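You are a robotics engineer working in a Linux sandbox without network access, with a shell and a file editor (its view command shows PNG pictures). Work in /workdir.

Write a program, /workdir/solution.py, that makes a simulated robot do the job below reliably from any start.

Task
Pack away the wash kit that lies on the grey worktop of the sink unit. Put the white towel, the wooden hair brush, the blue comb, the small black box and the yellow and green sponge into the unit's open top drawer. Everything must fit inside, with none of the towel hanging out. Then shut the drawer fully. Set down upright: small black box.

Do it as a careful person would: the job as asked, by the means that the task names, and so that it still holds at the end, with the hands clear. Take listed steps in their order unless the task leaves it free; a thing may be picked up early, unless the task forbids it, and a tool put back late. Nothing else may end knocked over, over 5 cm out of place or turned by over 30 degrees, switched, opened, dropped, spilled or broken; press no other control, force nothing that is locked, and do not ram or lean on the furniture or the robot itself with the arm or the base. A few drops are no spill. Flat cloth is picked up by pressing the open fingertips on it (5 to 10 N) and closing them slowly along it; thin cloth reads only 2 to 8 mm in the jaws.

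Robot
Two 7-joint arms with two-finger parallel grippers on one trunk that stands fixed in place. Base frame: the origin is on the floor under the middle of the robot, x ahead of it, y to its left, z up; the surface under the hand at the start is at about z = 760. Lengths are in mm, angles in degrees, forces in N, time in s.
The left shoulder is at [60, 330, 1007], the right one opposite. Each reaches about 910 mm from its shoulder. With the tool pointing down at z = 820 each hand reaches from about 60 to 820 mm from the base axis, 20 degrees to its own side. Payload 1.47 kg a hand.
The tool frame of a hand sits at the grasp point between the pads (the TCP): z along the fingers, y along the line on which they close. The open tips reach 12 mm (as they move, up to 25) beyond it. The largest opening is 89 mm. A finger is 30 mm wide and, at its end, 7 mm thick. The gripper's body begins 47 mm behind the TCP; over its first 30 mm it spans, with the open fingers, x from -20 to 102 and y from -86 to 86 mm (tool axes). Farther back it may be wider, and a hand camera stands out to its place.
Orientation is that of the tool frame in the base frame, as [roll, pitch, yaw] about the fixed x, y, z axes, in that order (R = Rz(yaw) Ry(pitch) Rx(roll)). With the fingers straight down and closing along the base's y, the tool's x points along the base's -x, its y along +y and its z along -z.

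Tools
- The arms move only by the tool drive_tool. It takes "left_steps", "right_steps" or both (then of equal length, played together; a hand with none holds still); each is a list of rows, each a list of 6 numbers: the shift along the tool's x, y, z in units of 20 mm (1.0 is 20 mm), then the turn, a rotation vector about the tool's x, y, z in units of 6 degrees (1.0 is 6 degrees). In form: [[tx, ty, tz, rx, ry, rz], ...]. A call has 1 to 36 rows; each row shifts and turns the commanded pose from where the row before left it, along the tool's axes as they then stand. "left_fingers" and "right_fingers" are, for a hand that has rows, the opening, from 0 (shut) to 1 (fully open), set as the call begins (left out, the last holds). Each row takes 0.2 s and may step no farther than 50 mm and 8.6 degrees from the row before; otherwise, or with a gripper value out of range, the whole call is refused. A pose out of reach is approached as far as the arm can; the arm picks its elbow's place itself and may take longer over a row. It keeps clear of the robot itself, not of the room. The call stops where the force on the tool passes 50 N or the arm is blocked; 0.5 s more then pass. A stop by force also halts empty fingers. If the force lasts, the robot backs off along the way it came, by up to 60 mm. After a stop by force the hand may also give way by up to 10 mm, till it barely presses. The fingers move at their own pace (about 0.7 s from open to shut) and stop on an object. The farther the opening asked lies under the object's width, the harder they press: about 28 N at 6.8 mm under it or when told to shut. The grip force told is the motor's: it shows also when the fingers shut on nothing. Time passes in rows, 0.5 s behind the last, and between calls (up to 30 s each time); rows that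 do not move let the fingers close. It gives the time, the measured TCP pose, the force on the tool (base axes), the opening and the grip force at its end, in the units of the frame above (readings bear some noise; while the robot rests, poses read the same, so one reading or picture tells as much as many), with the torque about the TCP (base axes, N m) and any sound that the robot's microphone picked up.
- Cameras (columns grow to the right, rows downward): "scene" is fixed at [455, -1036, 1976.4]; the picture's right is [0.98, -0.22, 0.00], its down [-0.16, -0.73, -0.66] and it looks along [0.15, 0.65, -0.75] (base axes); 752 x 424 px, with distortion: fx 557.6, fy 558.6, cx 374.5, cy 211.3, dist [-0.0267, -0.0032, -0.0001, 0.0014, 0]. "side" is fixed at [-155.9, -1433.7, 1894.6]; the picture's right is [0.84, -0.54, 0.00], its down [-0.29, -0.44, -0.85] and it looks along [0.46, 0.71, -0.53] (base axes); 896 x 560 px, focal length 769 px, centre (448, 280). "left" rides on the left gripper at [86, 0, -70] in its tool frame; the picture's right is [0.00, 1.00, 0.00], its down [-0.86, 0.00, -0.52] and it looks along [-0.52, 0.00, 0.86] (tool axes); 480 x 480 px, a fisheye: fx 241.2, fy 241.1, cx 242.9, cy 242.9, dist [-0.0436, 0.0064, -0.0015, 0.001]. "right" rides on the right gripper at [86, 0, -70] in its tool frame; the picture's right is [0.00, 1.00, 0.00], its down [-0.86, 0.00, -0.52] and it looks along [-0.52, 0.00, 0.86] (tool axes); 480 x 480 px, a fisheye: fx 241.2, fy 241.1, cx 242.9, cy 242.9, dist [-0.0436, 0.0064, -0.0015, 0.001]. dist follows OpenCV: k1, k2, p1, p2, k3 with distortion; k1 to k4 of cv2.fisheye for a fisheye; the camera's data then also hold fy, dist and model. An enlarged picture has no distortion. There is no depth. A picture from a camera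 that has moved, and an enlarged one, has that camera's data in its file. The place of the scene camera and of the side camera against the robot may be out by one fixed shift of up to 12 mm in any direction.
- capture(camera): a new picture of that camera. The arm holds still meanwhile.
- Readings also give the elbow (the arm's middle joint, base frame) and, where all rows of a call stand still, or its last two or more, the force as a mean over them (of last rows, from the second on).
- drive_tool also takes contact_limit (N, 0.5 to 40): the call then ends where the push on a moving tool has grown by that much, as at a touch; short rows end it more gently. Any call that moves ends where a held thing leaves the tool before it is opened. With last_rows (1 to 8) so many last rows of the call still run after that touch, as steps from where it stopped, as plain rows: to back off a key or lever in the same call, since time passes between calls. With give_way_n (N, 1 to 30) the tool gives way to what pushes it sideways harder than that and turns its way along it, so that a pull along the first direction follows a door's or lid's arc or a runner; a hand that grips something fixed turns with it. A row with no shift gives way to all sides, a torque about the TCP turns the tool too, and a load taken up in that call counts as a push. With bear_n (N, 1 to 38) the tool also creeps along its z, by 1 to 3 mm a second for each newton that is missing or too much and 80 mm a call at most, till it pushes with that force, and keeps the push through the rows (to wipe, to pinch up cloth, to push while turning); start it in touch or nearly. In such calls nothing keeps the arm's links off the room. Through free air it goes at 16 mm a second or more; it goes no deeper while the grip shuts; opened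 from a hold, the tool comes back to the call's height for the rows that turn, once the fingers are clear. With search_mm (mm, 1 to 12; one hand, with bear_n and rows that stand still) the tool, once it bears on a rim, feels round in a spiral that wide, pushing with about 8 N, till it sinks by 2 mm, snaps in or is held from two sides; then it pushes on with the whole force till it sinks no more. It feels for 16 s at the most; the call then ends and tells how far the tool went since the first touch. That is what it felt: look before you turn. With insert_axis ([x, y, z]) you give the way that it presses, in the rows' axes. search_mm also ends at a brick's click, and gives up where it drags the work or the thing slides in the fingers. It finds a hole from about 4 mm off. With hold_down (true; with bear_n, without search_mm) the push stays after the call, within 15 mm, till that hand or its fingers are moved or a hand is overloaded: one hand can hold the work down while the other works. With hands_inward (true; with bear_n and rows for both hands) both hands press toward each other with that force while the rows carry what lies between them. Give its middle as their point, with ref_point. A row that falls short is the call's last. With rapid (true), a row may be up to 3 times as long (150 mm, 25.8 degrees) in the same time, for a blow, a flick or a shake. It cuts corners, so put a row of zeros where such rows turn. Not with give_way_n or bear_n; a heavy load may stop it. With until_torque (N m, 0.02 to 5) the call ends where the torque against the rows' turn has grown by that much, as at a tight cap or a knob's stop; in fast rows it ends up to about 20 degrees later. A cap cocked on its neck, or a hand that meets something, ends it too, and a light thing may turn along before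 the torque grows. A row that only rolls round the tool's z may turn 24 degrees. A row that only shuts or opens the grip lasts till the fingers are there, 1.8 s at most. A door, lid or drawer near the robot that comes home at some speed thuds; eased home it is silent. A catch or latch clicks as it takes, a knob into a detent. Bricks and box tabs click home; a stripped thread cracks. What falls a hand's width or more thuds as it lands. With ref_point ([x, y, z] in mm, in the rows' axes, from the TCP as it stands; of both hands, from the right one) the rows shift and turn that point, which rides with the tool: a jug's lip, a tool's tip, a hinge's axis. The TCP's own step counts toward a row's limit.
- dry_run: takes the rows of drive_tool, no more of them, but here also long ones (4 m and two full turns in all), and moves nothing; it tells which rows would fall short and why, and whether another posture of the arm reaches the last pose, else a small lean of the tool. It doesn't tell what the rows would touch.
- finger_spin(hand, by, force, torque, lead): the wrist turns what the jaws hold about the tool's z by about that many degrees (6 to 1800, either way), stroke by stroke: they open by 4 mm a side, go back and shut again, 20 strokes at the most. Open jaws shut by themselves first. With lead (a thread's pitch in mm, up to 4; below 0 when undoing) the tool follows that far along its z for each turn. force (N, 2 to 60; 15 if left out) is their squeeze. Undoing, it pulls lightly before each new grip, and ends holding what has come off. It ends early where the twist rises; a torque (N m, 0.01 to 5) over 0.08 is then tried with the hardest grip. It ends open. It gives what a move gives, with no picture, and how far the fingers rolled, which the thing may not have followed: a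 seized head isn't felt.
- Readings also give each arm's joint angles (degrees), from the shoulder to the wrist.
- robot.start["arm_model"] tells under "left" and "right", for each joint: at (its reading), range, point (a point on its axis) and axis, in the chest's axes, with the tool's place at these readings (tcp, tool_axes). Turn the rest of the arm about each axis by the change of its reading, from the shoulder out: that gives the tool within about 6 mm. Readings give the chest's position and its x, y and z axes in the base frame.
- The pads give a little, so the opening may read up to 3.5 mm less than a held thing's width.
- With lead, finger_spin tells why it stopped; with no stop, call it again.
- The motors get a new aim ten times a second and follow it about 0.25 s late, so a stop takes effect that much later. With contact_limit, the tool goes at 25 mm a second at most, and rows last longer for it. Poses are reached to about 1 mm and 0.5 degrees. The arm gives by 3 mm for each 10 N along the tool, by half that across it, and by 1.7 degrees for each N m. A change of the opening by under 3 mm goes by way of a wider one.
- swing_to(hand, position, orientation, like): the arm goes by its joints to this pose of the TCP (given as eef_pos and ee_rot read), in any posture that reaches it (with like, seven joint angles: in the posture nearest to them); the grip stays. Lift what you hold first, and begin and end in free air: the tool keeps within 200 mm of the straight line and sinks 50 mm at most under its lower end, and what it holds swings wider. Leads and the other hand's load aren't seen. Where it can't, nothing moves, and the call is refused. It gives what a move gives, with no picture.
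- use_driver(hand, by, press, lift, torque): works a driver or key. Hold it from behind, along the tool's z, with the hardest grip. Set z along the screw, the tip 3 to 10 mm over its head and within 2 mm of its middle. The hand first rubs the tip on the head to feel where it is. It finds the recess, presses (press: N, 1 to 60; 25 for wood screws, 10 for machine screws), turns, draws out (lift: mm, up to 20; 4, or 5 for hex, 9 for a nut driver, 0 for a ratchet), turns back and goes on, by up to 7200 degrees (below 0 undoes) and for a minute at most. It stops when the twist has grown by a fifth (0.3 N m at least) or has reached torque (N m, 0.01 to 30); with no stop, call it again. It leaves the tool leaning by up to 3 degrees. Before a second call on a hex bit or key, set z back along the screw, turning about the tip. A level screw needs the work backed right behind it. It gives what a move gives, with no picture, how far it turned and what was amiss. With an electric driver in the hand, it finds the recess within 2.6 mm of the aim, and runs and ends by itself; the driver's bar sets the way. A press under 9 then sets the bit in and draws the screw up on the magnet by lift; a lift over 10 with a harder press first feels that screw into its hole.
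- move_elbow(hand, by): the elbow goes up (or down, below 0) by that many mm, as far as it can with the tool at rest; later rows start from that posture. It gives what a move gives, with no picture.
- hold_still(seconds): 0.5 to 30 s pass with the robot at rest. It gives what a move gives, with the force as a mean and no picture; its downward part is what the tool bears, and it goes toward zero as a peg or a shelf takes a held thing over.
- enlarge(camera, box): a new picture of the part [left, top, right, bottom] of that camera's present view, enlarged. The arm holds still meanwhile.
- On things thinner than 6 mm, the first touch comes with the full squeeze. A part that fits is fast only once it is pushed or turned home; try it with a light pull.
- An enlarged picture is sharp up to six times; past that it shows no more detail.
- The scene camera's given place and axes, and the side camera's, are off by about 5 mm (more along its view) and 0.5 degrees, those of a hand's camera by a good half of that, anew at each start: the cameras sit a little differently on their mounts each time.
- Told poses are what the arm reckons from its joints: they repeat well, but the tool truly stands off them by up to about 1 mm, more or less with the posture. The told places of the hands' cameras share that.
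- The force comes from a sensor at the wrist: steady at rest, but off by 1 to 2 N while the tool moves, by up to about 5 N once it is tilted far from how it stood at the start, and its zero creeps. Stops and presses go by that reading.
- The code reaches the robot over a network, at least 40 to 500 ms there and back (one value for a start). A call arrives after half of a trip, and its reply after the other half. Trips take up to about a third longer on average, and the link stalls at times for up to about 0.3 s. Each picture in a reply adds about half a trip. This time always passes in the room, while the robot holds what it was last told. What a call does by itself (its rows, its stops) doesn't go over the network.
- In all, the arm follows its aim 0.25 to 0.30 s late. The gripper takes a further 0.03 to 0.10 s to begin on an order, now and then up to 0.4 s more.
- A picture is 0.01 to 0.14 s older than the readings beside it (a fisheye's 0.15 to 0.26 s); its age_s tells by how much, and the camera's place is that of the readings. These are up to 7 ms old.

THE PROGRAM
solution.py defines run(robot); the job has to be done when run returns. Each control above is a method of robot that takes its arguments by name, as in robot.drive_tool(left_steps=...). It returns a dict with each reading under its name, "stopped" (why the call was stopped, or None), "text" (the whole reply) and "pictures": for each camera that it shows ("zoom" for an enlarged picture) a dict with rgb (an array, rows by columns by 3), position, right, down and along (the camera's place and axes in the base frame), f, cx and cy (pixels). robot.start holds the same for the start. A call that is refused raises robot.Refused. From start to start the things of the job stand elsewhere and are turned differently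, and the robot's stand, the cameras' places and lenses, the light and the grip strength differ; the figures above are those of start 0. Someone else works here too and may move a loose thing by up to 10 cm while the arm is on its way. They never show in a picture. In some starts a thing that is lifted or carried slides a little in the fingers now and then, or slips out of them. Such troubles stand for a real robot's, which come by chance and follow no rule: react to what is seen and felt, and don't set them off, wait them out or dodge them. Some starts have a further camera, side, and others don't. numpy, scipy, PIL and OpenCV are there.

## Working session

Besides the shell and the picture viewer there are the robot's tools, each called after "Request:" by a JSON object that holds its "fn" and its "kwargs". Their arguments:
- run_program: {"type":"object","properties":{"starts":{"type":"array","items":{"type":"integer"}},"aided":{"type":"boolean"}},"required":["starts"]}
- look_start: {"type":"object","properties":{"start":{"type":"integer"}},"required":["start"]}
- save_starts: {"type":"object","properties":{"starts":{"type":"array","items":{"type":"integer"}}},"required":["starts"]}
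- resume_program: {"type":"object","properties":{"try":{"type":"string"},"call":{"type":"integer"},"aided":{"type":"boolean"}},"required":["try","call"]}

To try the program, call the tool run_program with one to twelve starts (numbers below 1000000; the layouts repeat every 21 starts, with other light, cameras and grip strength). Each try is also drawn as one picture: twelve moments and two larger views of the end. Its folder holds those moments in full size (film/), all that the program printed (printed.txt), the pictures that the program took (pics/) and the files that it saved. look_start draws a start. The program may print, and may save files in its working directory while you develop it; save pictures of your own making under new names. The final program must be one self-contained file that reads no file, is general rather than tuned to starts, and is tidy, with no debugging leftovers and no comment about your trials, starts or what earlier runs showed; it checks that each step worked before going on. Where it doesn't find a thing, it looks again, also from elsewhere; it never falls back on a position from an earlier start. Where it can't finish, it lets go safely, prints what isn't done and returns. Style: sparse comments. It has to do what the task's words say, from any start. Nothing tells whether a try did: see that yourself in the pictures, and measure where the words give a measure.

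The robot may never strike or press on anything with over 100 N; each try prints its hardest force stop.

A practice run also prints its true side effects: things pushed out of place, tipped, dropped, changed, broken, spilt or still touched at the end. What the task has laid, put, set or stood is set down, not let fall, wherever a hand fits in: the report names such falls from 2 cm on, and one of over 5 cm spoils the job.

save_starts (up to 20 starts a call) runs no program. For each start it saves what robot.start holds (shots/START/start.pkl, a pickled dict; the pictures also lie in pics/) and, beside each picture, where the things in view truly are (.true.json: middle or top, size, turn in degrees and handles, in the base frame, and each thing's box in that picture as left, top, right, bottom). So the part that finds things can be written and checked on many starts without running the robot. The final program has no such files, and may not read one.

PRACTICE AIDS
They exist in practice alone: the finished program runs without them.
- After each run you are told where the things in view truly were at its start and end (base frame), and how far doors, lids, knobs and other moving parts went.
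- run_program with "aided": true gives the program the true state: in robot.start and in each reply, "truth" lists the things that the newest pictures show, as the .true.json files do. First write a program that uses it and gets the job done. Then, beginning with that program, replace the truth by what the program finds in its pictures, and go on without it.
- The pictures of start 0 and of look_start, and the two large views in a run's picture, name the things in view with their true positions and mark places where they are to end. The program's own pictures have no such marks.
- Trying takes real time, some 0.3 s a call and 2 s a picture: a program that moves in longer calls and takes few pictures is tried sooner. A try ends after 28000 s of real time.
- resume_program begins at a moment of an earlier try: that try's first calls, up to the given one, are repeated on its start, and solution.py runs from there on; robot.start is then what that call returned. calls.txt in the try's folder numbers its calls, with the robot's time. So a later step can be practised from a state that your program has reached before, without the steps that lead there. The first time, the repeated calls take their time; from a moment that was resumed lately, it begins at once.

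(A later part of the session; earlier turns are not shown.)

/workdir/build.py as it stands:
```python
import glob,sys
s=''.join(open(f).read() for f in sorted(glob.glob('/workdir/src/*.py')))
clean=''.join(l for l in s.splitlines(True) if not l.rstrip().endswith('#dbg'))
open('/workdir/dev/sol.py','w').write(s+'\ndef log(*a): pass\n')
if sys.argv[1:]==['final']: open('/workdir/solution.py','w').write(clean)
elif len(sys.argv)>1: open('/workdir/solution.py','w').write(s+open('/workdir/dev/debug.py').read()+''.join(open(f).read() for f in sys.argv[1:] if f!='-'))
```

```bash
cd /workdir; cat src/10_models.py src/40_things.py src/43_label.py
```

```text
"""Pack the wash kit into the open top drawer of the sink unit and shut the drawer.

Work is done in the unit's frame: the origin lies on the floor under the worktop's front
edge, in line with the drawer's middle; u points into the unit, v to its left, z up.
A pose is (u, v, z, yaw, tilt, roll): the camera side of the hand faces `yaw`, and `tilt`
swings the fingers from straight down toward that side.
"""
import contextlib
import functools
import heapq
import itertools
from dataclasses import dataclass, field, replace

import cv2
import numpy as np
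from scipy import fft, ndimage
from scipy.optimize import least_squares, minimize
from scipy.spatial import cKDTree
from scipy.spatial.transform import Rotation

# The sink unit. Along u, the drawer's parts are given for the shut drawer.
TOP, TOP_UNDER, TOP_RIGHT, TOP_LEFT, TOP_BACK = 910.0, 872.0, -219.0, 1100.0, 635.0
SINK_RIM, SINK_BOWL = (91.0, 363.0), (128.5, 398.0, 497.0, 865.0)
FLOOR, WALL_TOP, WALL_IN, WALL_OUT = 760.0, 835.0, 155.0, 168.0
PANEL_OUT, PANEL_IN, PANEL_TOP, PANEL_HALF = 41.4, 59.5, 866.0, 198.5
INNER_FRONT, INNER_BACK, PULL_MAX = 72.0, 558.0, 480.0
BAR_U, BAR_Z, BAR_HALF, BAR_RADIUS = 4.4, 796.0, 98.0, 6.0
JUG_HEIGHT, JUG_FOOT, JUG_RIM, JUG_HANDLE = 145.0, 49.5, 60.5, 102.0

SHOULDER = {"left": (60.0, 330.0, 1007.0), "right": (60.0, -330.0, 1007.0)}
UPPER_ARM, FOREARM, WRIST_BACK, WRIST_ASIDE = 298.0, 351.0, 247.0, 76.0
REACH_MIN, REACH_MAX = 215.0, 638.0
OPEN = 88.8
CAMERA_PLACE, CAMERA_LEAN = np.array([86.0, 0.0, -70.0]), 31.0
CAMERA_AXES = np.array([[0, 1, 0], [-0.857, 0, -0.516], [-0.516, 0, 0.857]])


def tip_reach(width):
    """How far the fingertips stand beyond the TCP at this opening."""
    return float(np.interp(width, [0, 14, 27, 40, 53, 71, OPEN], [25.2, 25.5, 25.2, 24.3, 22.5, 18.5, 12.4]))


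def wrap(angle, period=360.0):
    return (angle + period / 2) % period - period / 2


def heading(angle):
    return np.array([np.cos(np.radians(angle)), np.sin(np.radians(angle))])


def bearing(vector):
    vector = np.asarray(vector)
    return np.degrees(np.arctan2(vector[..., 1], vector[..., 0]))


def turn_z(angle):
    c, s = heading(angle)
    return np.array([[c, -s, 0], [s, c, 0], [0, 0, 1.0]])


def corners(low, high):
    return np.array(list(itertools.product(*zip(low, high))), float)


def tool_axes(poses):
    yaw, tilt, roll = np.moveaxis(np.asarray(poses, float)[..., 3:6], -1, 0)
    return Rotation.from_euler("ZYX", np.stack([yaw, -tilt, roll + 180], -1), degrees=True).as_matrix()


def raised(pose, by):
    return np.asarray(pose, float) + [0, 0, by, 0, 0, 0]


class Trouble(Exception):
    """A step did not go as planned."""


SIZES = {"brush": (92.0, 49.0, 37.0), "comb": (175.0, 40.0, 4.0), "box": (34.0, 30.0, 40.0), "sponge": (90.0, 60.0, 32.0)}
ROUNDING = {"brush": 21.0, "comb": 2.0, "box": 1.0, "sponge": 8.0}
BRISTLES, HANDLE_LENGTH, HANDLE_WIDTH = 15.0, 92.0, 16.0


@dataclass
class Thing:
    """A rigid thing. For the brush, place and size are its head's, and the handle points against `yaw`."""
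    name: str
    place: np.ndarray
    yaw: float
    base: float
    size: tuple
    error: float = 0.0

    @property
    def in_drawer(self):
        return bool(self.base < TOP - 30)

    @property
    def stands(self):
        """Whether it has its usual height; the box may still be upside down."""
        return self.size[2] == SIZES[self.name][2]

    @property
    def overhangs(self):
        """Whether one end juts out over the drawer, far enough for the fingers."""
        along, across = np.abs(heading(self.yaw))
        return not self.in_drawer and abs(self.place[1]) < WALL_IN - 15 and self.place[0] + 24 + 40 * across < 72 * along

    def moved(self, place, yaw, base):
        return Thing(self.name, np.array(place, float), yaw, base, self.size)

    def world(self, points):
        return points @ turn_z(self.yaw).T + [*self.place, self.base]

    def blocks(self):
        half = np.array(self.size) / 2
        blocks = [((0, 0, half[2]), half, min(ROUNDING[self.name], half[1]))]
        if self.name == "brush":
            blocks.append(((-half[0] - HANDLE_LENGTH / 2, 0, half[2]), (HANDLE_LENGTH / 2, HANDLE_WIDTH / 2, half[2]), 0))
        return [(*self.world(np.array(centre)), *half, self.yaw, radius) for centre, half, radius in blocks]

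    def rim(self, z, inset=0.0):
        """Points round the main part at this height, in the thing's own axes."""
        radius = min(ROUNDING[self.name], self.size[1] / 2)
        arcs = [(np.array(self.size[:2]) / 2 - radius) * np.sign(heading(q + 45)) + (radius - inset) * heading(q + a)
                for q in (0, 90, 180, 270) for a in (0, 22, 45, 68, 90)]
        return np.c_[arcs, np.full(len(arcs), z)]

    def coloured_part(self):
        if self.name == "brush":
            return np.vstack([self.rim(BRISTLES + 2), self.rim(self.size[2] - 6), self.rim(self.size[2], 6)])
        return np.vstack([self.rim(0), self.rim(self.size[2])])

    def footprint(self):
        """Points that cover the thing as seen from above, in its own axes."""
        half = np.array(self.size[:2]) / 2
        points = plane_grid(*[np.linspace(-h, h, int(h / 11) + 2) for h in half], 0).reshape(-1, 3)
        if self.name == "brush":
            handle = plane_grid(-half[0] - np.linspace(15, HANDLE_LENGTH, 5), [-HANDLE_WIDTH / 2, HANDLE_WIDTH / 2], 0)
            points = np.vstack([points, handle.reshape(-1, 3)])
        return points


class Colours:
    """White-balanced colour ratios of a picture, and the pixels that look at the worktop or into the drawer."""

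    def __init__(self, view, unit):
        self.view, self.unit = view, unit
        rgb = np.log(cv2.GaussianBlur(view.rgb, (0, 0), 0.7) + 6)
        self.bright = rgb.mean(2)
        self.rays = view.rays(np.stack(np.indices(view.log.shape)[::-1], -1))
        top, rim = view.on_plane(self.rays, TOP + 15), view.on_plane(self.rays, WALL_TOP)
        on_top = (top[..., 0] > -25) & (top[..., 0] < TOP_BACK) & (top[..., 1] > TOP_RIGHT - 25) & (top[..., 1] < 470)
        inside = (rim[..., 0] > INNER_FRONT - unit.pull - 25) & (top[..., 0] < 0) & (np.abs(rim[..., 1]) < WALL_OUT + 15)
        self.area = (on_top | inside | (view.origin[2] < TOP + 25)) & view.clear
        grey = self.area & (self.bright > np.log(45))
        rgb -= np.median((rgb - self.bright[..., None])[grey], 0) if grey.any() else 0
        self.red, self.green, self.blue = np.moveaxis(rgb, -1, 0)
        self.tint = rgb.max(2) - rgb.min(2)

    def grain(self, fine, coarse, span):
        """How rough the picture is round each pixel; single edges hardly count."""
        detail = np.abs(ndimage.gaussian_filter(self.view.log, fine) - ndimage.gaussian_filter(self.view.log, coarse))
        return cv2.medianBlur(np.uint8((detail * 4000).clip(0, 255)), span) / 4000

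    def mask(self, name):
        red, green, blue = self.red, self.green, self.blue
        if name == "comb":
            mask = (blue - red > 0.24) & (blue - green > 0.1)
        elif name == "brush":
            mask = (red - green > 0.22) & (red - blue > 0.36)
        elif name == "sponge":
            mask = (green - blue > 0.2) & (green - red > 0.2) | (green - blue > 0.4) & (red - green < 0.27)
        else:
            level = cv2.resize(np.uint8(np.exp(self.bright).clip(0, 255)), None, fx=0.25, fy=0.25)
            span = 2 * int(self.view.focal[0] / 14) + 1
            level = cv2.morphologyEx(cv2.medianBlur(level, 3), cv2.MORPH_CLOSE, np.ones((span, span), np.uint8))
            level = cv2.resize(cv2.blur(level, (5, 5)), self.view.size)
            mask = (np.exp(self.bright) < 0.55 * level) & (self.tint < 0.35)
        mask = np.uint8(mask & self.area & (self.bright > np.log(14) if name != "box" else True))
        if name == "box":
            return cv2.morphologyEx(mask, cv2.MORPH_OPEN, np.ones((3, 3), np.uint8))
        mask = cv2.morphologyEx(mask, cv2.MORPH_CLOSE, np.ones((5, 5), np.uint8))
        return cv2.morphologyEx(mask, cv2.MORPH_OPEN, np.ones((3, 3), np.uint8))

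    def covered(self, thing, grow):
        mask = np.zeros(self.bright.shape, np.uint8)
        for u, v, z, *half, yaw, _ in thing.blocks():
            half = np.array(half) + grow
            points = plane_grid(np.linspace(-1, 1, 5), [-1, 1], 0).reshape(-1, 3)
            points = np.vstack([points + [0, 0, 1], points - [0, 0, 1]]) * half @ turn_z(yaw).T + [u, v, z]
            cv2.fillConvexPoly(mask, cv2.convexHull(np.int32(self.view.project(points).clip(-9e3, 9e3))), 1)
        return mask > 0

    def confirms(self, thing):
        """Whether the thing still shows where it is expected."""
        if thing.name == "box":
            seen = self._match_box(thing.world(np.array([0, 0, 20])) - self.view.origin, [thing.size])
            if seen and seen.error < 5:
                return np.linalg.norm(seen.place - thing.place) < 9
        half = np.array(thing.size[:2]) / 2 - 7
        pixels = self.view.project(thing.world(plane_grid(*[np.linspace(-h, h, 9) for h in half], 0.75 * thing.size[2])))
        shown = self.view.shows(pixels)
        return shown.sum() < 10 or self.view.sample(self.mask(thing.name), pixels)[shown].mean() > 0.6

    def find(self, name, known):
        """The best fit of the thing's shape to a blob of its colour, or None."""
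        mask = self.mask(name)
        if name == "box":
            for other in known.keys() - {"box"}:
                mask[self.covered(known[other], 1)] = 0
        contours = cv2.findContours(mask, cv2.RETR_EXTERNAL, cv2.CHAIN_APPROX_NONE)[0]
        outlines = [c[:, 0] for c in sorted(contours, key=cv2.contourArea)[-8:] if len(c) > 12]
        if name == "box":
            blobs = [self.rays[outline[:, 1], outline[:, 0]] for outline in outlines]
            ways = [rays.mean(0) for rays in blobs if 12 < self._spread(rays) < 55]
            ways += [known["box"].world(np.array([0, 0, 20])) - self.view.origin] if "box" in known else []
            others = [part for other in known.keys() - {"box"} for part in known[other].blocks()]
            usual = known["box"].size if "box" in known and known["box"].error < 1.5 else SIZES["box"]
            fits = [fit for way in ways if (fit := self._match_box(way, sorted(resting_shapes(name), key=lambda shape: shape != usual)))
                    and (fit.error < 3 or gaps(fit.world(np.array([[0, 0, 2.0]])), others)[0] > 10)]
        else:
            cut = cv2.dilate(np.uint8(~self.area), np.ones((5, 5), np.uint8), borderValue=1) > 0
            fits = [self._fit(name, outline, cut) for outline in outlines]
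        return min((fit for fit in fits if fit and fit.error < 6), key=lambda fit: fit.error, default=None)

    def _spread(self, rays):
        return np.linalg.norm(rays - rays.mean(0), axis=1).max() * np.linalg.norm(self._facing(rays.mean(0), 20)[2] - self.view.origin)

    def _facing(self, way, height):
        """The surface that this line of sight meets, the point at that height over it, and two axes across the line."""
        ahead = way / np.linalg.norm(way)
        base = TOP if self.view.origin[2] > TOP + height and self.view.on_plane(ahead, TOP + height)[0] > -12 else FLOOR
        side = np.cross(ahead, self.view.axes[1])
        side /= np.linalg.norm(side)
        return ahead, base, self.view.on_plane(ahead, base + height), np.array([side, np.cross(ahead, side)])

    def _match_box(self, way, shapes, cell=0.8, half=75):
        """Lay the box's outline on the sharp steps round this line of sight; in doubt, the first shape wins."""
        view = self.view
        ahead, base, middle, plane = self._facing(way, 20)
        distance = np.linalg.norm(middle - view.origin)
        pixel = distance / view.focal[0]
        pixels = view.project(middle + plane_grid(*[np.arange(-half, half + 1) * cell] * 2, 0)[..., :2] @ plane)
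        if ahead[2] > -0.4 or not view.shows(pixels[half, half][None])[0]:
            return None
        light = view.sample(ndimage.gaussian_filter(view.log, max(0.4 * cell / pixel, 0.4)), pixels)
        slope = np.stack([ndimage.gaussian_filter(light, max(0.4 * pixel / cell, 0.7), order=k) for k in ((1, 0), (0, 1))], -1)
        shown = np.float32(view.shows(pixels))
        slope *= shown[..., None] / np.hypot(np.linalg.norm(slope, axis=-1), 0.06 * cell / max(pixel, cell))[..., None]

        def outline(shape, u, v, yaw):
            rays = corners(np.multiply(shape, (-0.5, -0.5, 0)), np.multiply(shape, (0.5, 0.5, 1))) @ turn_z(yaw).T + [u, v, base] - view.origin
            hull = cv2.convexHull(np.float32(rays @ plane.T / (rays @ ahead)[:, None] * distance / cell + half))[:, 0]
            sides = np.roll(hull, -1, 0) - hull
            points = hull + sides * np.linspace(0.04, 0.96, 24)[:, None, None]
            normals = np.broadcast_to(sides[:, ::-1] * [1, -1] / (24 * np.linalg.norm(sides, axis=1).sum()), points.shape)
            return points.reshape(-1, 2), normals.reshape(-1, 2)

        def misfit(p, shape):
            points, normals = outline(shape, *p)
            match = sum(ndimage.map_coordinates(slope[..., k], points.T, order=1) @ normals[:, k] for k in (0, 1))
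            share = ndimage.map_coordinates(shown, points.T, order=1) @ np.linalg.norm(normals, axis=1)
            return 1 - match / (0.25 + 0.75 * share)

        fits = []
        for shape in shapes:
            starts = []
            for yaw in range(0, 180, 6):
                points, normals = outline(shape, *middle[:2], yaw)
                stencil = np.zeros((2 * half - 59, 2 * half - 59, 2), np.float32)
                np.add.at(stencil, tuple(np.round(points - 30).astype(int).clip(0, len(stencil) - 1).T), normals)
                _, score, _, (col, row) = cv2.minMaxLoc(cv2.matchTemplate(np.float32(slope), stencil, cv2.TM_CCORR))
                place = view.on_plane(middle + (np.array([row, col]) - 30) * cell @ plane - view.origin, middle[2])
                starts.append((score, *place[:2], yaw))
            for _, *start in sorted(starts)[-3:]:
                simplex = np.vstack([start, start + np.diag([1.0, 1.0, 3.0])])
                fit = minimize(misfit, start, (shape,), "Nelder-Mead", options={"initial_simplex": simplex, "xatol": 0.1, "fatol": 1e-3})
                error = 0.6 * pixel + 10 * fit.fun + (0.4 + 0.6 * pixel) * (shape != shapes[0])
                fits.append(Thing("box", fit.x[:2], fit.x[2], base, shape, error))
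        best = min(fits, key=lambda fit: fit.error)
        self.dbg = [round(float(min(f.error for f in fits if f.size == sh)), 1) for sh in shapes]  #dbg
        points = outline(best.size, *best.place, best.yaw)[0]
        inner, outer = ((points.mean(0) + (points - points.mean(0)) * k).T for k in (0.75, 1.4))
        around = ndimage.map_coordinates(light, outer, order=1)[ndimage.map_coordinates(shown, outer, order=1) > 0.9]
        dark = len(around) and np.percentile(around, 30) - np.percentile(ndimage.map_coordinates(light, inner, order=1), 15) > 0.3
        body = view.project(best.world(plane_grid([-8, 0, 8], [-8, 0, 8], best.size[2])))
        colour = np.median(view.sample(self.blue - self.red, body))
        self.dbg.append(round(float(colour), 2))  #dbg
        return best if dark and abs(colour) < 0.18 and self._rests(best, base) else None

    def _rests(self, thing, base):
        return self.unit.support((min(thing.place[0], -1) if base == FLOOR else thing.place[0], thing.place[1])) == base

    def _fit(self, name, outline, cut):
        view, size = self.view, SIZES[name]
        rays = self.rays[outline[:, 1], outline[:, 0]]
        is_cut = cut[outline[:, 1], outline[:, 0]]
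        ahead, base, middle, plane = self._facing(rays.mean(0), size[2] / 2)
        distance = np.linalg.norm(middle - view.origin)
        ways = np.array([heading(a) for a in range(0, 360, 10)])

        def flat(vectors):
            return vectors @ plane.T / (vectors @ ahead)[:, None] * distance

        seen = flat(rays)
        area = cv2.contourArea(np.float32(seen))
        usual = size[0] * size[1] * -ahead[2] + size[2] * np.sqrt(size[0] * size[1] * (1 - ahead[2] ** 2))
        if not 0.25 * usual < area < 1.9 * usual or ahead[2] > -0.4:
            return None
        extent = seen @ ways.T
        open_ended = ((extent > extent.max(0) - 1.0) & is_cut[:, None]).mean(0) > 0.3 * (extent > extent.max(0) - 1.0).mean(0)
        extent = extent.max(0)
        (_, _, angle), best = cv2.minAreaRect(np.float32(view.on_plane(rays, middle[2])[:, :2])), None
        pixel = distance / view.focal[0]
        for shape in resting_shapes(name):
            thing = Thing(name, middle[:2], 0.0, base, shape)
            points = thing.coloured_part()

            def misses(p):
                world = points @ turn_z(p[2]).T + [p[0], p[1], base + p[4]]
                miss = (flat(world - view.origin) @ ways.T).max(0) + p[3] - extent
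                return np.r_[np.where(open_ended, np.minimum(miss, 0), miss), p[3] / pixel, p[4] / (0.2 if base == TOP else 4),
                             (p[:2] - middle[:2]) / 200]

            for yaw in (angle, angle + 90):
                fit = least_squares(misses, [*middle[:2], yaw, 0, 0], loss="soft_l1", max_nfev=25)
                error = np.sqrt(np.mean(fit.fun[:len(ways)] ** 2)) + 0.6 * pixel + 4 * open_ended.mean()
                error += 0.15 * (shape[2] != size[2]) + 0.3 * abs(fit.x[3])
                if best is None or error < best.error:
                    best = Thing(name, fit.x[:2], fit.x[2], base + max(fit.x[4], 0), shape, error)
        if not self._rests(best, base):
            return None
        if name == "brush":
            self._aim_handle(best)
        return best

    def _aim_handle(self, brush):
        """Turn the brush so that its dark handle lies behind the head."""
        along = -brush.size[0] / 2 - np.linspace(10, HANDLE_LENGTH - 8, 14)
        strips = plane_grid(along, [-17, -3, 0, 3, 17], brush.size[2] - 8)
        scores = {}
        for yaw in brush.yaw + np.r_[np.arange(-14, 15), np.arange(166, 195)]:
            pixels = self.view.project(brush.moved(brush.place, yaw, brush.base).world(strips))
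            light = self.view.sample(self.bright, pixels)
            dark = (light[:, [0, 4]].mean(1) - light[:, 1:4].mean(1)) * self.view.shows(pixels).all(1)
            scores[yaw] = dark.clip(-0.3, 1.2).mean()
        yaw = max(scores, key=scores.get)
        if scores[yaw] > 0.15:
            brush.yaw = yaw
        else:
            brush.error += 2.5


def resting_shapes(name):
    a, b, c = SIZES[name]
    return {"box": [(a, b, c), (c, a, b), (c, b, a)], "sponge": [(a, b, c), (a, c, b)]}.get(name, [(a, b, c)])


def jug_outline_match(scene, grid, band):
    """For each place of the clear jug, how much greener the picture is inside its outline, where it is about as bright."""
    view = scene.view
    green, bright = (cv2.GaussianBlur(layer, (0, 0), 1.2) for layer in (scene.green - scene.red, scene.bright))
    usable = ndimage.binary_erosion(view.clear & (scene.tint < 0.16) & (scene.bright > np.log(45)), iterations=3)
    towards, flare = view.origin - grid, (JUG_RIM - JUG_FOOT) / JUG_HEIGHT
    tangent = np.arccos(((JUG_FOOT + flare * towards[..., 2]) / np.linalg.norm(towards[..., :2], axis=-1)).clip(-1, 1))
    total = 0
    for height, share in [(h, s) for h in range(10, 136, 25) for s in (-1, 1)] + [(0, s) for s in (-0.6, -0.3, 0, 0.3, 0.6)]:
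        way = np.radians(bearing(towards)) + share * tangent
        way = np.stack([np.cos(way), np.sin(way), 0 * way], -1)
        inner, outer = (view.project(grid + [0, 0, height] + way * (JUG_FOOT + flare * height + d)) for d in (-band, band))
        greener, brighter = (view.sample(layer, inner) - view.sample(layer, outer) for layer in (green, bright))
        counts = (view.sample(usable, inner) > 0.99) & (view.sample(usable, outer) > 0.99) & (brighter > -0.3) & (brighter < 0.08)
        total = total + greener.clip(-0.05, 0.05) * counts
    return ndimage.gaussian_filter(total, 1)


def find_jug(scenes):
    grid = plane_grid(np.arange(60, TOP_BACK - 45, 8.0), np.arange(TOP_RIGHT + 50, 400, 8.0), TOP)
    for band, pictures in ((13, scenes), (4, [scene for scene in scenes if scene.view.hand])):
        total = sum(jug_outline_match(scene, grid, band) for scene in pictures)
        place = grid[np.unravel_index(np.argmax(total), total.shape)][:2]
        grid = plane_grid(*(place[:, None] + np.arange(-20, 21, 2)), TOP)
    return place


LETTERING = {"end": (-5.2, 5.2, 13.4, 18.8), "papers": (-9.8, 9.8, 4.6, 10.0)}
LABEL_CELL = 0.2


@functools.cache
def lettering():
    """The words on the box's label, as ink over a sheet that spans -11 to 11 mm across and 21 to 3 mm in height."""
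    sheet = np.zeros((int(18 / LABEL_CELL), int(22 / LABEL_CELL)), np.float32)
    for word, (left, right, low, high) in LETTERING.items():
        ink = cv2.putText(np.zeros((160, 420), np.uint8), word, (10, 110), cv2.FONT_HERSHEY_SIMPLEX, 3, 255, 5)
        x, y, width, height = cv2.boundingRect(ink)
        left, right, top, bottom = (round(d / LABEL_CELL) for d in (left + 11, right + 11, 21 - high, 21 - low))
        sheet[top:bottom, left:right] = cv2.resize(ink[y:y + height, x:x + width], (right - left, bottom - top), interpolation=cv2.INTER_AREA)
    return strokes(-sheet)


def strokes(image):
    return np.float32(ndimage.gaussian_filter(image, (2.0, 1.3)) - ndimage.gaussian_filter(image, (6, 4)))


def box_axis(box, k):
    """The direction, up to its sign, of the box's own k-th axis: through the label, across it, or from foot to top."""
    return turn_z(box.yaw)[:, box.size.index(SIZES["box"][k])]


def read_label(view, box, side):
    """Where the box's top points, if the face on this side (1 or -1) shows the label's words; else None."""
    scores = np.zeros(2)
    for k, turn in itertools.product((0, 1), (-4, -2, 0, 2, 4)):
        trial = replace(box, yaw=box.yaw + turn)
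        normal, up = side * box_axis(trial, 0), (1 - 2 * k) * box_axis(trial, 2)
        face = plane_grid(np.arange(8, -24, -LABEL_CELL), np.arange(-15, 15, LABEL_CELL), SIZES["box"][0] / 2)
        pixels = view.project(box.world(np.array([0, 0, box.size[2] / 2])) + face @ [up, np.cross(up, normal), normal])
        if view.shows(pixels).all():
            detail = strokes(view.sample(view.log, pixels))
            limit = 2.5 * np.median(np.abs(detail))
            scores[k] = max(scores[k], cv2.matchTemplate(detail.clip(-limit, limit), lettering(), cv2.TM_CCOEFF_NORMED).max())
    log("label", scores * 100)  #dbg
    return (1 - 2 * scores.argmax()) * box_axis(box, 2) if scores.max() > max(0.3, scores.min() + 0.1) else None
```

```bash
cd /workdir; cat dev/t_lying.py; echo ------; cat dev/t_plan.py; echo ------; cat dev/debug.py; echo -----; cat dev/x_topple.py; echo ----; cat dev/runlib.py; echo ---; cat dev/L; echo ---; cat dev/ed.py
```

```text
from t_plan import *
rng=np.random.default_rng(int(sys.argv[1])); N=int(sys.argv[2]); tot=[0,0]
for i in map(int,sys.argv[3:]):
    for trial in range(N):
        A,P=setup(i); A.aim[P.hands[0]]=next(P.viewpoints(P.hands[0],(-130,0,780),390))
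        for m in ('brush','comb'): P.things[m]=Thing(m,np.array(SLOTS[m],float),90.,FLOOR,SIZES[m])
        P.things['brush'].place[1]=-5; 
        inside=trial%2; o=P.things['box']
        for _ in range(200):
            pl=np.array([rng.uniform(-260,-60),rng.uniform(-130,130)]) if inside else o.place+rng.uniform(0,1)*((60,20)-o.place)+rng.normal(0,15,2)
            t=Thing('box',pl,rng.uniform(0,180),FLOOR if inside else TOP,resting_shapes('box')[1+trial//2%2])
            pts=t.world(t.footprint())
            if gaps(pts+[0,0,2],P.obstacles(('box',))).min()>3: break
        P.things['box']=t; ok=False; t0=time.time(); steps=[]; shifts=0
        for k in range(7):
            m=next(P.moves(P.things['box'],shifts<2),None)
            if not m: break
            P.things['box']=m.goal; steps.append(m); shifts+=not m.goal.in_drawer
            if m.goal.stowed: ok=True; break
        tot[0]+=ok; tot[1]+=1
        print(i,'ok ' if ok else 'BAD',f(t.place),'%.0f'%wrap(t.yaw),'gap %.0f'%gaps(pts+[0,0,2],P.obstacles(('box',))).min(),[f(m.grasp[3:5])+'>'+f(m.path[-1][[0,1,3,4]]) for m in steps],'%.1fs'%(time.time()-t0),flush=True)
print(tot)
------
from sol import *
import pickle,json,sys,time
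from camlib import truth
from t_things import true_unit,true_thing,NAMES
J=json.load(open('jugs.json'))
class Fake:
    Refused=Exception
    def __init__(s,i): s.start=pickle.load(open(f'../shots/{i}/start.pkl','rb'))
    def dry_run(s,**k): return {'text':'ok'}
def setup(i):
    U=true_unit(i);T=truth(i); A=Arms(Fake(i)); A.set_unit(U); P=Planner(A); P.jug=np.array(J[str(i)][:2])
    for n in NAMES:
        p,y=true_thing(T,n,U); P.things[n]=Thing(n,p,y,TOP,SIZES[n])
    return A,P
def f(p): return '('+' '.join('%.0f'%x for x in p)+')'
def pack(A,P,out):
    ok=True
    for n in NAMES:
        fetched=False
        for k in range(4):
            t=time.time(); m=next(P.moves(P.things[n],k<2),None)
            if not m: out.append(f'   {n} NO MOVE {f(P.things[n].place)} {P.things[n].yaw:.0f} {time.time()-t:.1f}s'); ok=False; break
            r=P.route(m.hand,m.hover,m.opening)
            out.append(f'   {n} {m.hand} {f(m.grasp[:5])} o{m.opening:.0f} s{A.stretch(m.hand,m.grasp)[0]:.0f} j{P.gap(m.hand,m.grasp,m.opening,P.jug_blocks())[0]:.0f} h{m.path[0][2]-m.grasp[2]:.0f} n{len(m.path)} d{m.depth:.0f} -> {f(m.path[-1][:5])} s{A.stretch(m.hand,m.path[-1])[0]:.0f} {"" if m.goal.in_drawer else "FETCH"} route {len(r) if r else "NONE"} {time.time()-t:.1f}s')
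            P.things[n]=m.goal; A.aim[m.hand]=m.path[-2]+[0,0,60,0,0,0]; fetched=True
            if m.goal.in_drawer: break
    return ok
if __name__=='__main__':
  for i in map(int,sys.argv[1:]):
    A,P=setup(i); out=[]
    print(i,[ (h,len(P.route(h,P.park(h),OPEN) or [])) for h in P.hands],[f(next(P.viewpoints(P.hands[0],t,d,o),[])) for t,d,o in (((-130,0,780),390,0),((220,200,910),380,20),((280,-60,910),380,-20))])
    A.aim[P.hands[0]]=next(P.viewpoints(P.hands[0],(-130,0,780),390))
    pack(A,P,out); print('\n'.join(out))
------


import pickle as _pickle
_JOB = None
def _fmt(x):
    if isinstance(x, (float, np.floating)): return "%.0f" % x if abs(x) >= 10 else "%.1f" % x
    if isinstance(x, (list, tuple, np.ndarray)): return "(" + " ".join(_fmt(y) for y in x) + ")"
    return str(x)
def log(*a):
    print("%5.1f" % _JOB.arms.reading.get("clock", 0), *map(_fmt, a), file=open("log.txt", "a"))
_PICS = []
def log_start(job):
    global _JOB
    _JOB = job
    take = job.arms.picture
    def picture(camera, box=None):
        view = take(camera, box)
        u = job.arms.unit
        _PICS.append(dict(camera=camera, width=job.arms.width(camera) if camera in SHOULDER else None, clock=job.arms.reading.get("clock"),
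                          unit=u and (u.x, u.y, u.yaw, u.pull, u.mounts), truth=getattr(job.arms, "shot", {}).get("truth")))
        _pickle.dump(_PICS, open("pics.pkl", "wb"))
        return view
    job.arms.picture = picture
    drive, last = job.arms.drive, [350.0]
    def slid(reply):
        for t in reply.get("truth") or []:
            if t["name"] == "top wash unit drawer" and abs(t["now"] - last[0]) > 0.3:
                last[0] = t["now"]; log("DRAWER", "%.1f" % t["now"])
    def driven(hand, rows, width=None, **options):
        stopped = drive(hand, rows, width, **options)
        r = job.arms.reading
        if job.arms.unit: log("drive", len(rows), job.arms.measured(hand), job.arms.force(hand), r[hand + "_joint angles"], job.arms.unit.point(r[hand + "_elbow"]), r.get("sound") or "")
        slid(r)
        return stopped
    job.arms.drive = driven
    def picture2(camera, box=None):
        view = picture(camera, box); slid(job.arms.shot); return view
    job.arms.picture = picture2
_NAMES = {'brush': 'wooden hair brush', 'comb': 'comb', 'box': 'small black box', 'sponge': 'sponge'}
def log_seen(job, seen):
    T = {t["name"]: t for t in getattr(job.arms, "shot", {}).get("truth") or []}
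    out = []
    for n, f in seen.items():
        s = "%s%s%s e%.1f" % (n, _fmt([*f.place, f.yaw]), "" if f.stands else "!", f.error)
        t = T.get(_NAMES[n])
        if t:
            c = job.arms.unit.point(t["centre"])
            if n == "sponge":
                k = np.array(t["corners"])[:, :2]; y = bearing(max((k[1] - k[0], k[2] - k[1]), key=np.linalg.norm))
            else: y = t["yaw"] + (90 if n == "box" else 0)
            y -= job.arms.unit.yaw
            d = f.place - c[:2] - (45.5 * heading(y) if n == "brush" else 0)
            s += " d(%.0f %.0f %.0f)" % (*d, wrap(f.yaw - y, {"brush": 360, "box": 90}.get(n, 180)))
        out.append(s)
    log("seen#%d" % len(_PICS), " | ".join(out))
def log_held(job, move, thing):
    if "truth" not in job.arms.robot.start or not job.holds(move, thing): return
    job.arms.picture(move.hand)
    t = [t for t in job.arms.shot["truth"] if t["name"] == _NAMES[thing.name]]
    if not t: return log("held ?", thing.name)
    p = job.arms.measured(move.hand); t = t[0]
    was = (thing.world(np.array([-45.5 * (thing.name == "brush"), 0, thing.size[2] / 2])) - move.grasp[:3]) @ tool_axes(move.grasp)
    log("held", thing.name, (job.arms.unit.point(t["centre"]) - p[:3]) @ tool_axes(p) - was, "tilt", t.get("tilt"))
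-----


def run(robot):
    job = Job(robot)
    log_start(job)
    job.survey()
    arms, plan, hand = job.arms, job.plan, job.hand
    for name in ("brush", "comb"):
        job.attempt(job.pack, name)
    box = plan.things["box"]
    job.get_ready(box, True)
    box = job.close_look(hand, box)
    for move in plan.grasps(hand, box, (0,), (50, 55)):
        move = plan.carry(move, plan.spots(box, "worktop"), TOP, np.inf, -90)
        if move and job.reach(hand, move.hover, move.opening, [move.grasp, *move.path]):
            break
    job.grip(move, box, True)
    job.set_down(move, box)
    log("toppled")
    box = job.close_look(hand, move.goal) or job.search("box")
    job.get_ready(box, True)
    box = job.close_look(hand, box)
    for move in plan.grasps(hand, box, (0,), (0, 5, -5, 10, 15)):
        spots = np.array([[u, v, yaw, 0.0] for u in (-190, -170) for v in (100, 90) for yaw in (30, 120, 210, 300)])
        move = plan.carry(move, spots, FLOOR, np.inf, 0)
        if move and job.reach(hand, move.hover, move.opening, [move.grasp, *move.path]):
            break
    job.grip(move, box, True)
    job.set_down(move, box)
    job.close_look(hand, move.goal)
    log("lying in drawer")
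    print("pack", job.attempt(job.pack, "box"))
----
from sol import *
import pickle,glob,sys,re
from camlib import load
sys.path.append('/workdir'); from mont import mont
NAMES={'brush':'wooden hair brush','comb':'comb','box':'small black box','sponge':'sponge'}
class Run:
    def __init__(s,n):
        n=str(n).split('.'); s.dir=glob.glob(f'/workdir/runs/{int(n[0]):03d}_start'+(n[1] if n[1:] else '*'))[0]
        s.start=int(s.dir.split('start')[-1]); s.name=f'{n[0]}.{s.start}'
        s.meta=pickle.load(open(s.dir+'/pics.pkl','rb'))
        s.files=[f for f in sorted(glob.glob(s.dir+'/pics/*.png')) if not f.split('/')[-1].startswith('000')]
    def __len__(s): return min(len(s.meta),len(s.files))
    def unit(s,k):
        first=next((i for i,m in enumerate(s.meta) if m['unit'][0]!=s.meta[0]['unit'][0]),0)
        return Unit(*s.meta[max(k-1,first)]['unit'])
    def view(s,k):
        m=s.meta[k-1]; return View(load(s.files[k-1]),m['camera'] if m['width'] else None,m['width'] or OPEN)
    def scene(s,k):
        u=s.unit(k); return Colours(s.view(k).placed(u),u)
    def true(s,k,n):
        T={t['name']:t for t in s.meta[k-1]['truth'] or []}; t=T.get(NAMES[n]); unit=s.unit(k)
        if not t: return None
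        c=unit.point(t['centre'])
        if n=='sponge':
            q=np.array(t['corners'])[:,:2]; y=bearing(max((q[1]-q[0],q[2]-q[1]),key=np.linalg.norm))
        else: y=t['yaw']+(90 if n=='box' else 0)
        y-=unit.yaw
        return c[:2]+(45.5*heading(y) if n=='brush' else 0),y,c[2]
def runs(*ns): return [Run(f"{n}.{d.split('start')[-1]}") for n in ns for d in sorted(glob.glob(f'/workdir/runs/{int(n):03d}_*'))]
def start_views(R): return [View(load(f),c if (c:=f.split('_')[-1][:-4]) in SHOULDER else None) for f in sorted(glob.glob(R.dir+'/pics/000_*.png'))]
def bgr(v): return np.uint8(v.rgb[...,::-1]).copy()
if __name__=='__main__':
    R=Run(sys.argv[1]); ks=[int(k) for k in sys.argv[3:]]; ims=[]
    for k in ks:
        im=cv2.resize(bgr(R.view(k)),(480,480),interpolation=cv2.INTER_AREA); cv2.putText(im,str(k),(3,16),0,.6,(0,0,255),2); ims.append(im)
    mont(ims,'/workdir/pics/m.png',int(sys.argv[2]))
---
#!/bin/bash
# L run.start : the log without routine lines
f=$(ls -d /workdir/runs/$(printf %03d ${1%.*})_start${1#*.})
grep -v -E " (reach|rim|drive) " $f/log.txt | cut -c1-${2:-190}
---
def sub(p, *pairs):
    import glob
    p=glob.glob('/workdir/src/'+p+'*')[0]; s=open(p).read()
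    for a,b in pairs:
        if isinstance(a,tuple):
            i=s.index(a[0]); j=s.index(a[1],i) if a[1] else len(s); s=s[:i]+b+s[j:]
        else:
            assert s.count(a)==1, (s.count(a),a)
            s=s.replace(a,b)
    open(p,'w').write(s)
```

```bash
cd /workdir; cat src/50_arms.py; cd dev; python3 - <<'E'
s=open('t_lying.py').read()
print(len(s))
E
```

```text
@functools.cache
def hand_spheres(width):
    """The gripper as spheres (x, y, z, radius) in tool axes: the fingers, and all the rest."""
    tip, half = tip_reach(width), width / 2
    knuckle = np.array([np.interp(width, [0, 30, 58, OPEN], values) for values in ([45, 60, 70, 79], [-42, -46, -54, -68])])
    fingers, rest = [], []
    for side in (-1, 1):
        fingers += [(x, side * (half + 3.5), tip - d, 3.5) for x in (-12.5, 0, 12.5) for d in (3.5, 12, 21, 30, 39)]
        fingers += [(0, side * (half + 6), tip - d, 7.5) for d in (14, 22, 30)]
        joint = np.array([half + 7, tip - 45])
        for y, z in [*np.linspace(joint, knuckle, 4), *np.linspace(knuckle, (48, -88), 3)[1:]]:
            rest.append((0, side * y, z, 10))
        rest += [(side * 7, y, -58, 11) for y in (-40, 40)]
        for z, depth in ((-57, 15), (-75, 17), (-95, 20), (-118, 23), (-142, 26)):
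            rest += [(side * depth, y, z, 11) for y in (-41, -20, 0, 20, 41)]
    rest += [(0, y, z, 25) for y in (-27, 27) for z in (-85, -110, -135)]
    rest += [(-47, y, z, 10) for y in (-9, 9) for z in (-90, -101, -112)]
    rest += [(93, 0, -82, 19), (70, 0, -101, 8), (52, 0, -113, 8)]
    rest += [(0, 0, z, 42) for z in (-165, -200, -235, -265)] + [(0, 0, -165, 57)]
    return np.array(fingers), np.array(rest)


def block(low, high):
    return (*np.add(low, high) / 2, *np.subtract(high, low) / 2, 0, 0)


def gaps(points, blocks):
    """Distance, up to 100, from each point to the nearest block (centre, half size, yaw, rounding of its upright edges)."""
    nearest = np.full(points.shape[:-1], 100.0)
    low, high = points.reshape(-1, 3).min(0) - 100, points.reshape(-1, 3).max(0) + 100
    for u, v, z, a, b, c, yaw, radius in blocks:
        extent = np.array([a, b, c] if yaw == 0 else [a + b, a + b, c])
        if np.any([u, v, z] + extent < low) or np.any([u, v, z] - extent > high):
            continue
        local = np.abs((points - [u, v, z]) @ turn_z(yaw)) - [a - radius, b - radius, c]
        x, y, up = np.moveaxis(local, -1, 0)
        flat = np.hypot(np.maximum(x, 0), np.maximum(y, 0)) + np.minimum(np.maximum(x, y), 0) - radius
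        nearest = np.minimum(nearest, np.hypot(np.maximum(flat, 0), np.maximum(up, 0)) + np.minimum(np.maximum(flat, up), 0))
    return nearest


def in_space(poses, points):
    poses = np.atleast_2d(poses)
    return poses[:, None, :3] + np.einsum("nij,kj->nki", tool_axes(poses), points[:, :3])


def between(start, end, step, turn):
    """Evenly spaced poses after `start`, up to `end`."""
    change = np.subtract(end, start)
    count = int(max(np.linalg.norm(change[:3]) / step, np.linalg.norm(change[3:]) / turn)) + 1
    return start + np.outer(np.arange(1, count + 1) / count, change)


def along(waypoints, step=18.0, turn=8.0):
    return np.vstack([waypoints[0], *(between(a, b, step, turn) for a, b in zip(waypoints, waypoints[1:]))])


def rows_for(poses):
    axes = tool_axes(poses)
    shifts = np.einsum("nji,nj->ni", axes[:-1], np.diff(poses[:, :3], axis=0))
    turns = Rotation.from_matrix(np.swapaxes(axes[:-1], 1, 2) @ axes[1:]).as_rotvec(degrees=True)
    return np.c_[shifts / 20, turns / 6].tolist()


class Arms:
    """The robot's arms and hand cameras, addressed in the unit's frame."""

    def __init__(self, robot):
        self.robot, self.reading = robot, robot.start
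        self.unit, self.aim, self.elbow_play = None, {}, 20.0

    def set_unit(self, unit):
        self.unit = unit
        self.aim = {hand: self.measured(hand) for hand in SHOULDER}

    def shoulder(self, hand):
        return self.unit.point(SHOULDER[hand])

    def azimuth(self, hand, place):
        return wrap(bearing(np.asarray(place)[..., :2] - self.shoulder(hand)[:2]) + self.unit.yaw) - self.unit.yaw

    def unwound(self, hand, poses):
        """The same poses with the yaw that twists the wrist least."""
        poses = np.array(poses, float)
        azimuth = self.azimuth(hand, poses)
        poses[..., 3] = azimuth + wrap(poses[..., 3] - azimuth)
        return poses

    def measured(self, hand):
        roll, pitch, yaw = self.reading[hand + "_ee_rot"]
        place = self.unit.point(self.reading[hand + "_eef_pos"])
        twist = self.reading[hand + "_joint angles"][6] * (1 if hand == "left" else -1)
        near = self.azimuth(hand, place) + twist
        return np.r_[place, near + wrap(yaw - self.unit.yaw - near), -pitch, wrap(roll - 180)]

    def width(self, hand):
        return self.reading[hand + "_gripper_width"]

    def force(self, hand):
        return np.array(self.reading[hand + "_contact_force"]) @ turn_z(self.unit.yaw)

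    def wrist(self, hand, poses):
        poses = np.atleast_2d(poses)
        down = tool_axes(poses)[..., 2]
        behind = poses[:, :3] - WRIST_BACK * down
        inward = self.shoulder(hand) - behind
        inward -= down * np.sum(inward * down, 1)[:, None]
        inward /= np.linalg.norm(inward, axis=1)[:, None] + 1e-9
        return behind + WRIST_ASIDE * inward, inward, np.cross(inward, down)

    def stretch(self, hand, poses):
        return np.linalg.norm(self.wrist(hand, poses)[0] - self.shoulder(hand), axis=1)

    def forearm_axes(self, hand, wrist):
        """With the elbow up: the way from the wrist back to the shoulder, its upward normal, and the forearm's angle to it."""
        back = self.shoulder(hand) - wrist
        span = np.linalg.norm(back, axis=1)[:, None]
        up = [0, 0, 1] - back * back[:, 2:] / span ** 2
        angle = np.arccos(((span ** 2 + FOREARM ** 2 - UPPER_ARM ** 2) / (2 * span * FOREARM)).clip(0, 1))
        return back / span, up / (np.linalg.norm(up, axis=1)[:, None] + 1e-9), angle

    def reaches(self, hand, poses, slack=0.0):
        """Whether the arm gets to each pose without winding up its wrist."""
        poses = np.atleast_2d(poses)
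        stretch, twist = self.stretch(hand, poses), np.abs(poses[:, 3] - self.azimuth(hand, poses))
        return (stretch > REACH_MIN - 4 * slack) & (stretch < REACH_MAX + slack) & (twist < 135 + 12 * slack)

    def wrist_bent(self, hand, poses, least):
        """Whether the hand points at least this far below the forearm's line; a straight wrist may flip over."""
        down = tool_axes(poses)[..., 2]
        back, up, angle = self.forearm_axes(hand, self.wrist(hand, poses)[0])
        angle = angle + np.radians(12.5)
        straight = -np.sum(down * (back * np.cos(angle) + up * np.sin(angle)), 1)
        upward = np.sum(down * (up * np.cos(angle) - back * np.sin(angle)), 1)
        return (straight < np.cos(np.radians(least))) & (upward < 0.5 * np.sqrt(1 - straight.clip(-1, 1) ** 2))

    def forearm(self, hand, poses):
        """Spheres round the wrist and the forearm."""
        wrist, inward, aside = self.wrist(hand, poses)
        back, up, angle = self.forearm_axes(hand, wrist)
        way = back * np.cos(angle) + 0.7 * up * np.sin(angle)
        return np.stack([wrist - 38 * inward, wrist + 40 * aside, wrist - 40 * aside]
                        + [wrist + d * way for d in (0, 70, 140, 210, 280)], 1), 50.0

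    def drive(self, hand, rows, width=None, **options):
        if width is not None:
            options[hand + "_fingers"] = float(np.clip(width / OPEN, 0, 1))
        self.reading = self.robot.drive_tool(**{hand + "_steps": rows}, **options)
        return self.reading["stopped"]

    def move(self, hand, waypoints, step=42.0, width=None, **options):
        """Go through the waypoints with a short rest at each; gives the reason for a stop, or None."""
        poses = [self.aim[hand]]
        for waypoint in waypoints:
            poses += [*between(poses[-1], waypoint, step, 7.5), np.array(waypoint, float)]
        stopped = None
        for first in range(0, len(poses) - 1, 36):
            stopped = self.drive(hand, rows_for(np.array(poses[first:first + 37])), width, **options)
            width = None
            if stopped:
                break
        now = self.measured(hand)
        now[3] = poses[-1][3] + wrap(now[3] - poses[-1][3]) if not stopped else now[3]
        arrived = not stopped and np.all(np.abs(now - poses[-1]) < [2.5, 2.5, 2.5, 1.2, 1.2, 1.2])
        self.aim[hand] = poses[-1] if arrived else now
        return stopped

    def go(self, hand, waypoints, **options):
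        """A move through free air, which has to arrive."""
        for _ in range(2):
            stopped = self.move(hand, waypoints, **options)
            miss = np.abs(self.aim[hand] - waypoints[-1])
            if stopped or miss.max() > 25:
                raise Trouble(stopped or "the arm fell short")
            if not miss.any():
                return
            waypoints, options = waypoints[-1:], {}

    def fingers(self, hand, width, rows=1, **options):
        stopped = self.drive(hand, [[0.0] * 6] * rows, width, **options)
        if options:
            self.aim[hand] = self.measured(hand)
        return stopped

    def tidy_posture(self, hand):
        """Keep the elbow up and the wrist unflipped, so that the joints stay far from their ends."""
        joints, pose = self.reading[hand + "_joint angles"], self.aim[hand]
        if abs(joints[2]) > 95 or abs(joints[4]) > 135 or joints[5] < 0:
            inward, yaw = -heading(self.azimuth(hand, pose)), self.azimuth(hand, (0, 0)) + self.unit.yaw
            ways = ([raised(pose, 40), np.r_[pose[:2] + d * inward, max(pose[2], 1160), pose[3:]]] for d in (0, 80, 160))
            way = next((way for way in ways if self.feasible(hand, way)), None)
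            if way:
                self.go(hand, way)
                home, first = np.r_[SHOULDER[hand][:2] + 440 * heading(yaw), 1200], yaw if hand == "right" else -yaw
                with contextlib.suppress(self.robot.Refused):
                    self.reading = self.robot.swing_to(hand=hand, position=home.tolist(), orientation=[180, 0, float(yaw)],
                                                       like=[float(first), 5, 0, 85, 0, 85, 0])
                self.aim[hand] = self.measured(hand)
            log("swing", joints, bool(way), self.reading[hand + "_joint angles"])  #dbg
        elif abs(joints[2]) > self.elbow_play:
            with contextlib.suppress(self.robot.Refused):
                self.reading = self.robot.move_elbow(hand=hand, by=150)
            self.aim[hand] = self.measured(hand)
            self.elbow_play = max(abs(self.reading[hand + "_joint angles"][2]) + 8, 30)
            log("elbow", joints, self.reading[hand + "_joint angles"])  #dbg

    def feasible(self, hand, waypoints):
        poses = along([self.aim[hand], *waypoints], 200, 30)
        try:
            return "short" not in self.robot.dry_run(**{hand + "_steps": rows_for(poses)})["text"]
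        except self.robot.Refused:
            return False

    def picture(self, camera, box=None):
        reply = self.robot.capture(camera=camera) if box is None else self.robot.enlarge(camera=camera, box=box)
        self.shot = reply  #dbg
        picture = reply["pictures"][camera if box is None else "zoom"]
        return View(picture, camera, self.width(camera)) if camera in SHOULDER else View(picture)
1400
```

```bash
cd /workdir; python3 build.py; cd dev; time python3 t_plan.py 1 13 3 0
```

```text
1 [('left', 1), ('right', 1)] ['(-135 37 1066 -83 31 0)', '(185 214 1186 -21 31 0)', '(255 21 1175 -73 41 0)']
   brush left (410 106 945 19 40) o75 s628 j43 h42 n4 d0 -> (200 66 945 -90 40) s470 FETCH route 1 0.4s
   brush left (200 60 942 -90 5) o75 s583 j43 h42 n5 d0 -> (-190 -85 792 -90 5) s559  route 1 0.4s
   comb left (166 237 934 24 0) o66 s454 j43 h42 n4 d-0 -> (28 -0 934 -0 0) s566 FETCH route 2 0.3s
   comb left (-24 0 920 0 0) o66 s546 j43 h26 n5 d14 -> (-112 0 784 -90 0) s502  route 1 0.2s
   box left (371 217 942 -45 5) o60 s601 j13 h42 n5 d0 -> (-190 71 792 -90 5) s403  route 2 0.3s
   sponge left (74 80 936 8 0) o86 s517 j43 h12 n5 d0 -> (-112 94 786 -90 0) s410  route 1 0.2s
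13 [('right', 1), ('left', 1)] ['(-167 4 1066 -7 31 0)', '(147 156 1175 31 41 0)', '(199 -35 1175 -17 41 0)']
   brush right (64 68 941 88 0) o75 s582 j43 h12 n4 d0 -> (-180 -14 791 90 0) s316  route 1 0.3s
   comb right (194 182 938 -9 25) o66 s616 j43 h12 n4 d-0 -> (29 -120 938 0 25) s466 FETCH route 1 0.3s
   comb right (-24 -120 920 0 0) o66 s517 j43 h26 n5 d14 -> (-112 -104 784 90 0) s404  route 1 0.2s
   box right (240 8 944 40 45) o60 s626 j43 h12 n4 d0 -> (67 -9 944 30 45) s444 FETCH route 2 0.2s
   box right (74 -6 942 30 5) o60 s576 j43 h12 n5 d0 -> (-190 101 792 -90 5) s308  route 1 0.1s
   sponge right (102 308 939 32 15) o86 s599 j43 h12 n5 d0 -> (-112 92 789 90 15) s379  route 1 0.3s
3 [('left', 1), ('right', 1)] ['(-144 35 1066 -68 31 0)', '(182 202 1186 -3 31 0)', '(256 -31 1186 -50 31 0)']
   brush left (249 51 942 -13 5) o75 s589 j43 h12 n5 d0 -> (-190 -85 792 -90 5) s420  route 1 0.3s
   comb left (262 185 934 3 0) o66 s557 j43 h12 n4 d-0 -> (28 40 934 0 0) s458 FETCH route 2 0.3s
   comb left (-24 40 920 0 0) o66 s423 j43 h26 n5 d14 -> (-112 0 784 -90 0) s383  route 1 0.2s
   box left (56 271 949 -32 0) o60 s360 j43 h12 n5 d0 -> (-200 100 799 -90 0) s261  route 2 0.2s
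   sponge left (182 291 937 -33 -5) o86 s476 j43 h12 n5 d0 -> (-112 93 787 -90 -5) s320  route 1 0.3s
0 [('right', 1), ('left', 1)] ['(-167 5 1066 -7 31 0)', '(185 186 1186 22 31 0)', '(205 -20 1175 -28 41 0)']
   brush right (191 48 944 21 15) o75 s594 j43 h12 n5 d0 -> (-190 -89 794 90 15) s310  route 1 0.3s
   comb right (213 140 938 0 20) o66 s595 j43 h12 n4 d-0 -> (31 40 938 0 20) s414 FETCH route 1 0.3s
   comb right (-24 40 920 0 0) o66 s446 j43 h26 n5 d14 -> (-112 0 784 -90 0) s332  route 1 0.2s
   box right (289 315 942 52 55) o60 s629 j43 h12 n4 d0 -> (66 15 942 30 55) s368 FETCH route 2 0.2s
   box right (75 20 949 30 0) o60 s549 j43 h12 n5 d0 -> (-190 110 799 90 0) s258  route 1 0.1s
   sponge right (310 220 939 -27 55) o86 s635 j43 h12 n4 d0 -> (94 24 939 -30 55) s384 FETCH route 2 0.3s
   sponge right (100 20 936 -30 0) o86 s568 j43 h12 n5 d0 -> (-112 94 786 -90 0) s331  route 1 0.3s
real	0m7.116s
user	0m6.852s
sys	0m0.344s
```

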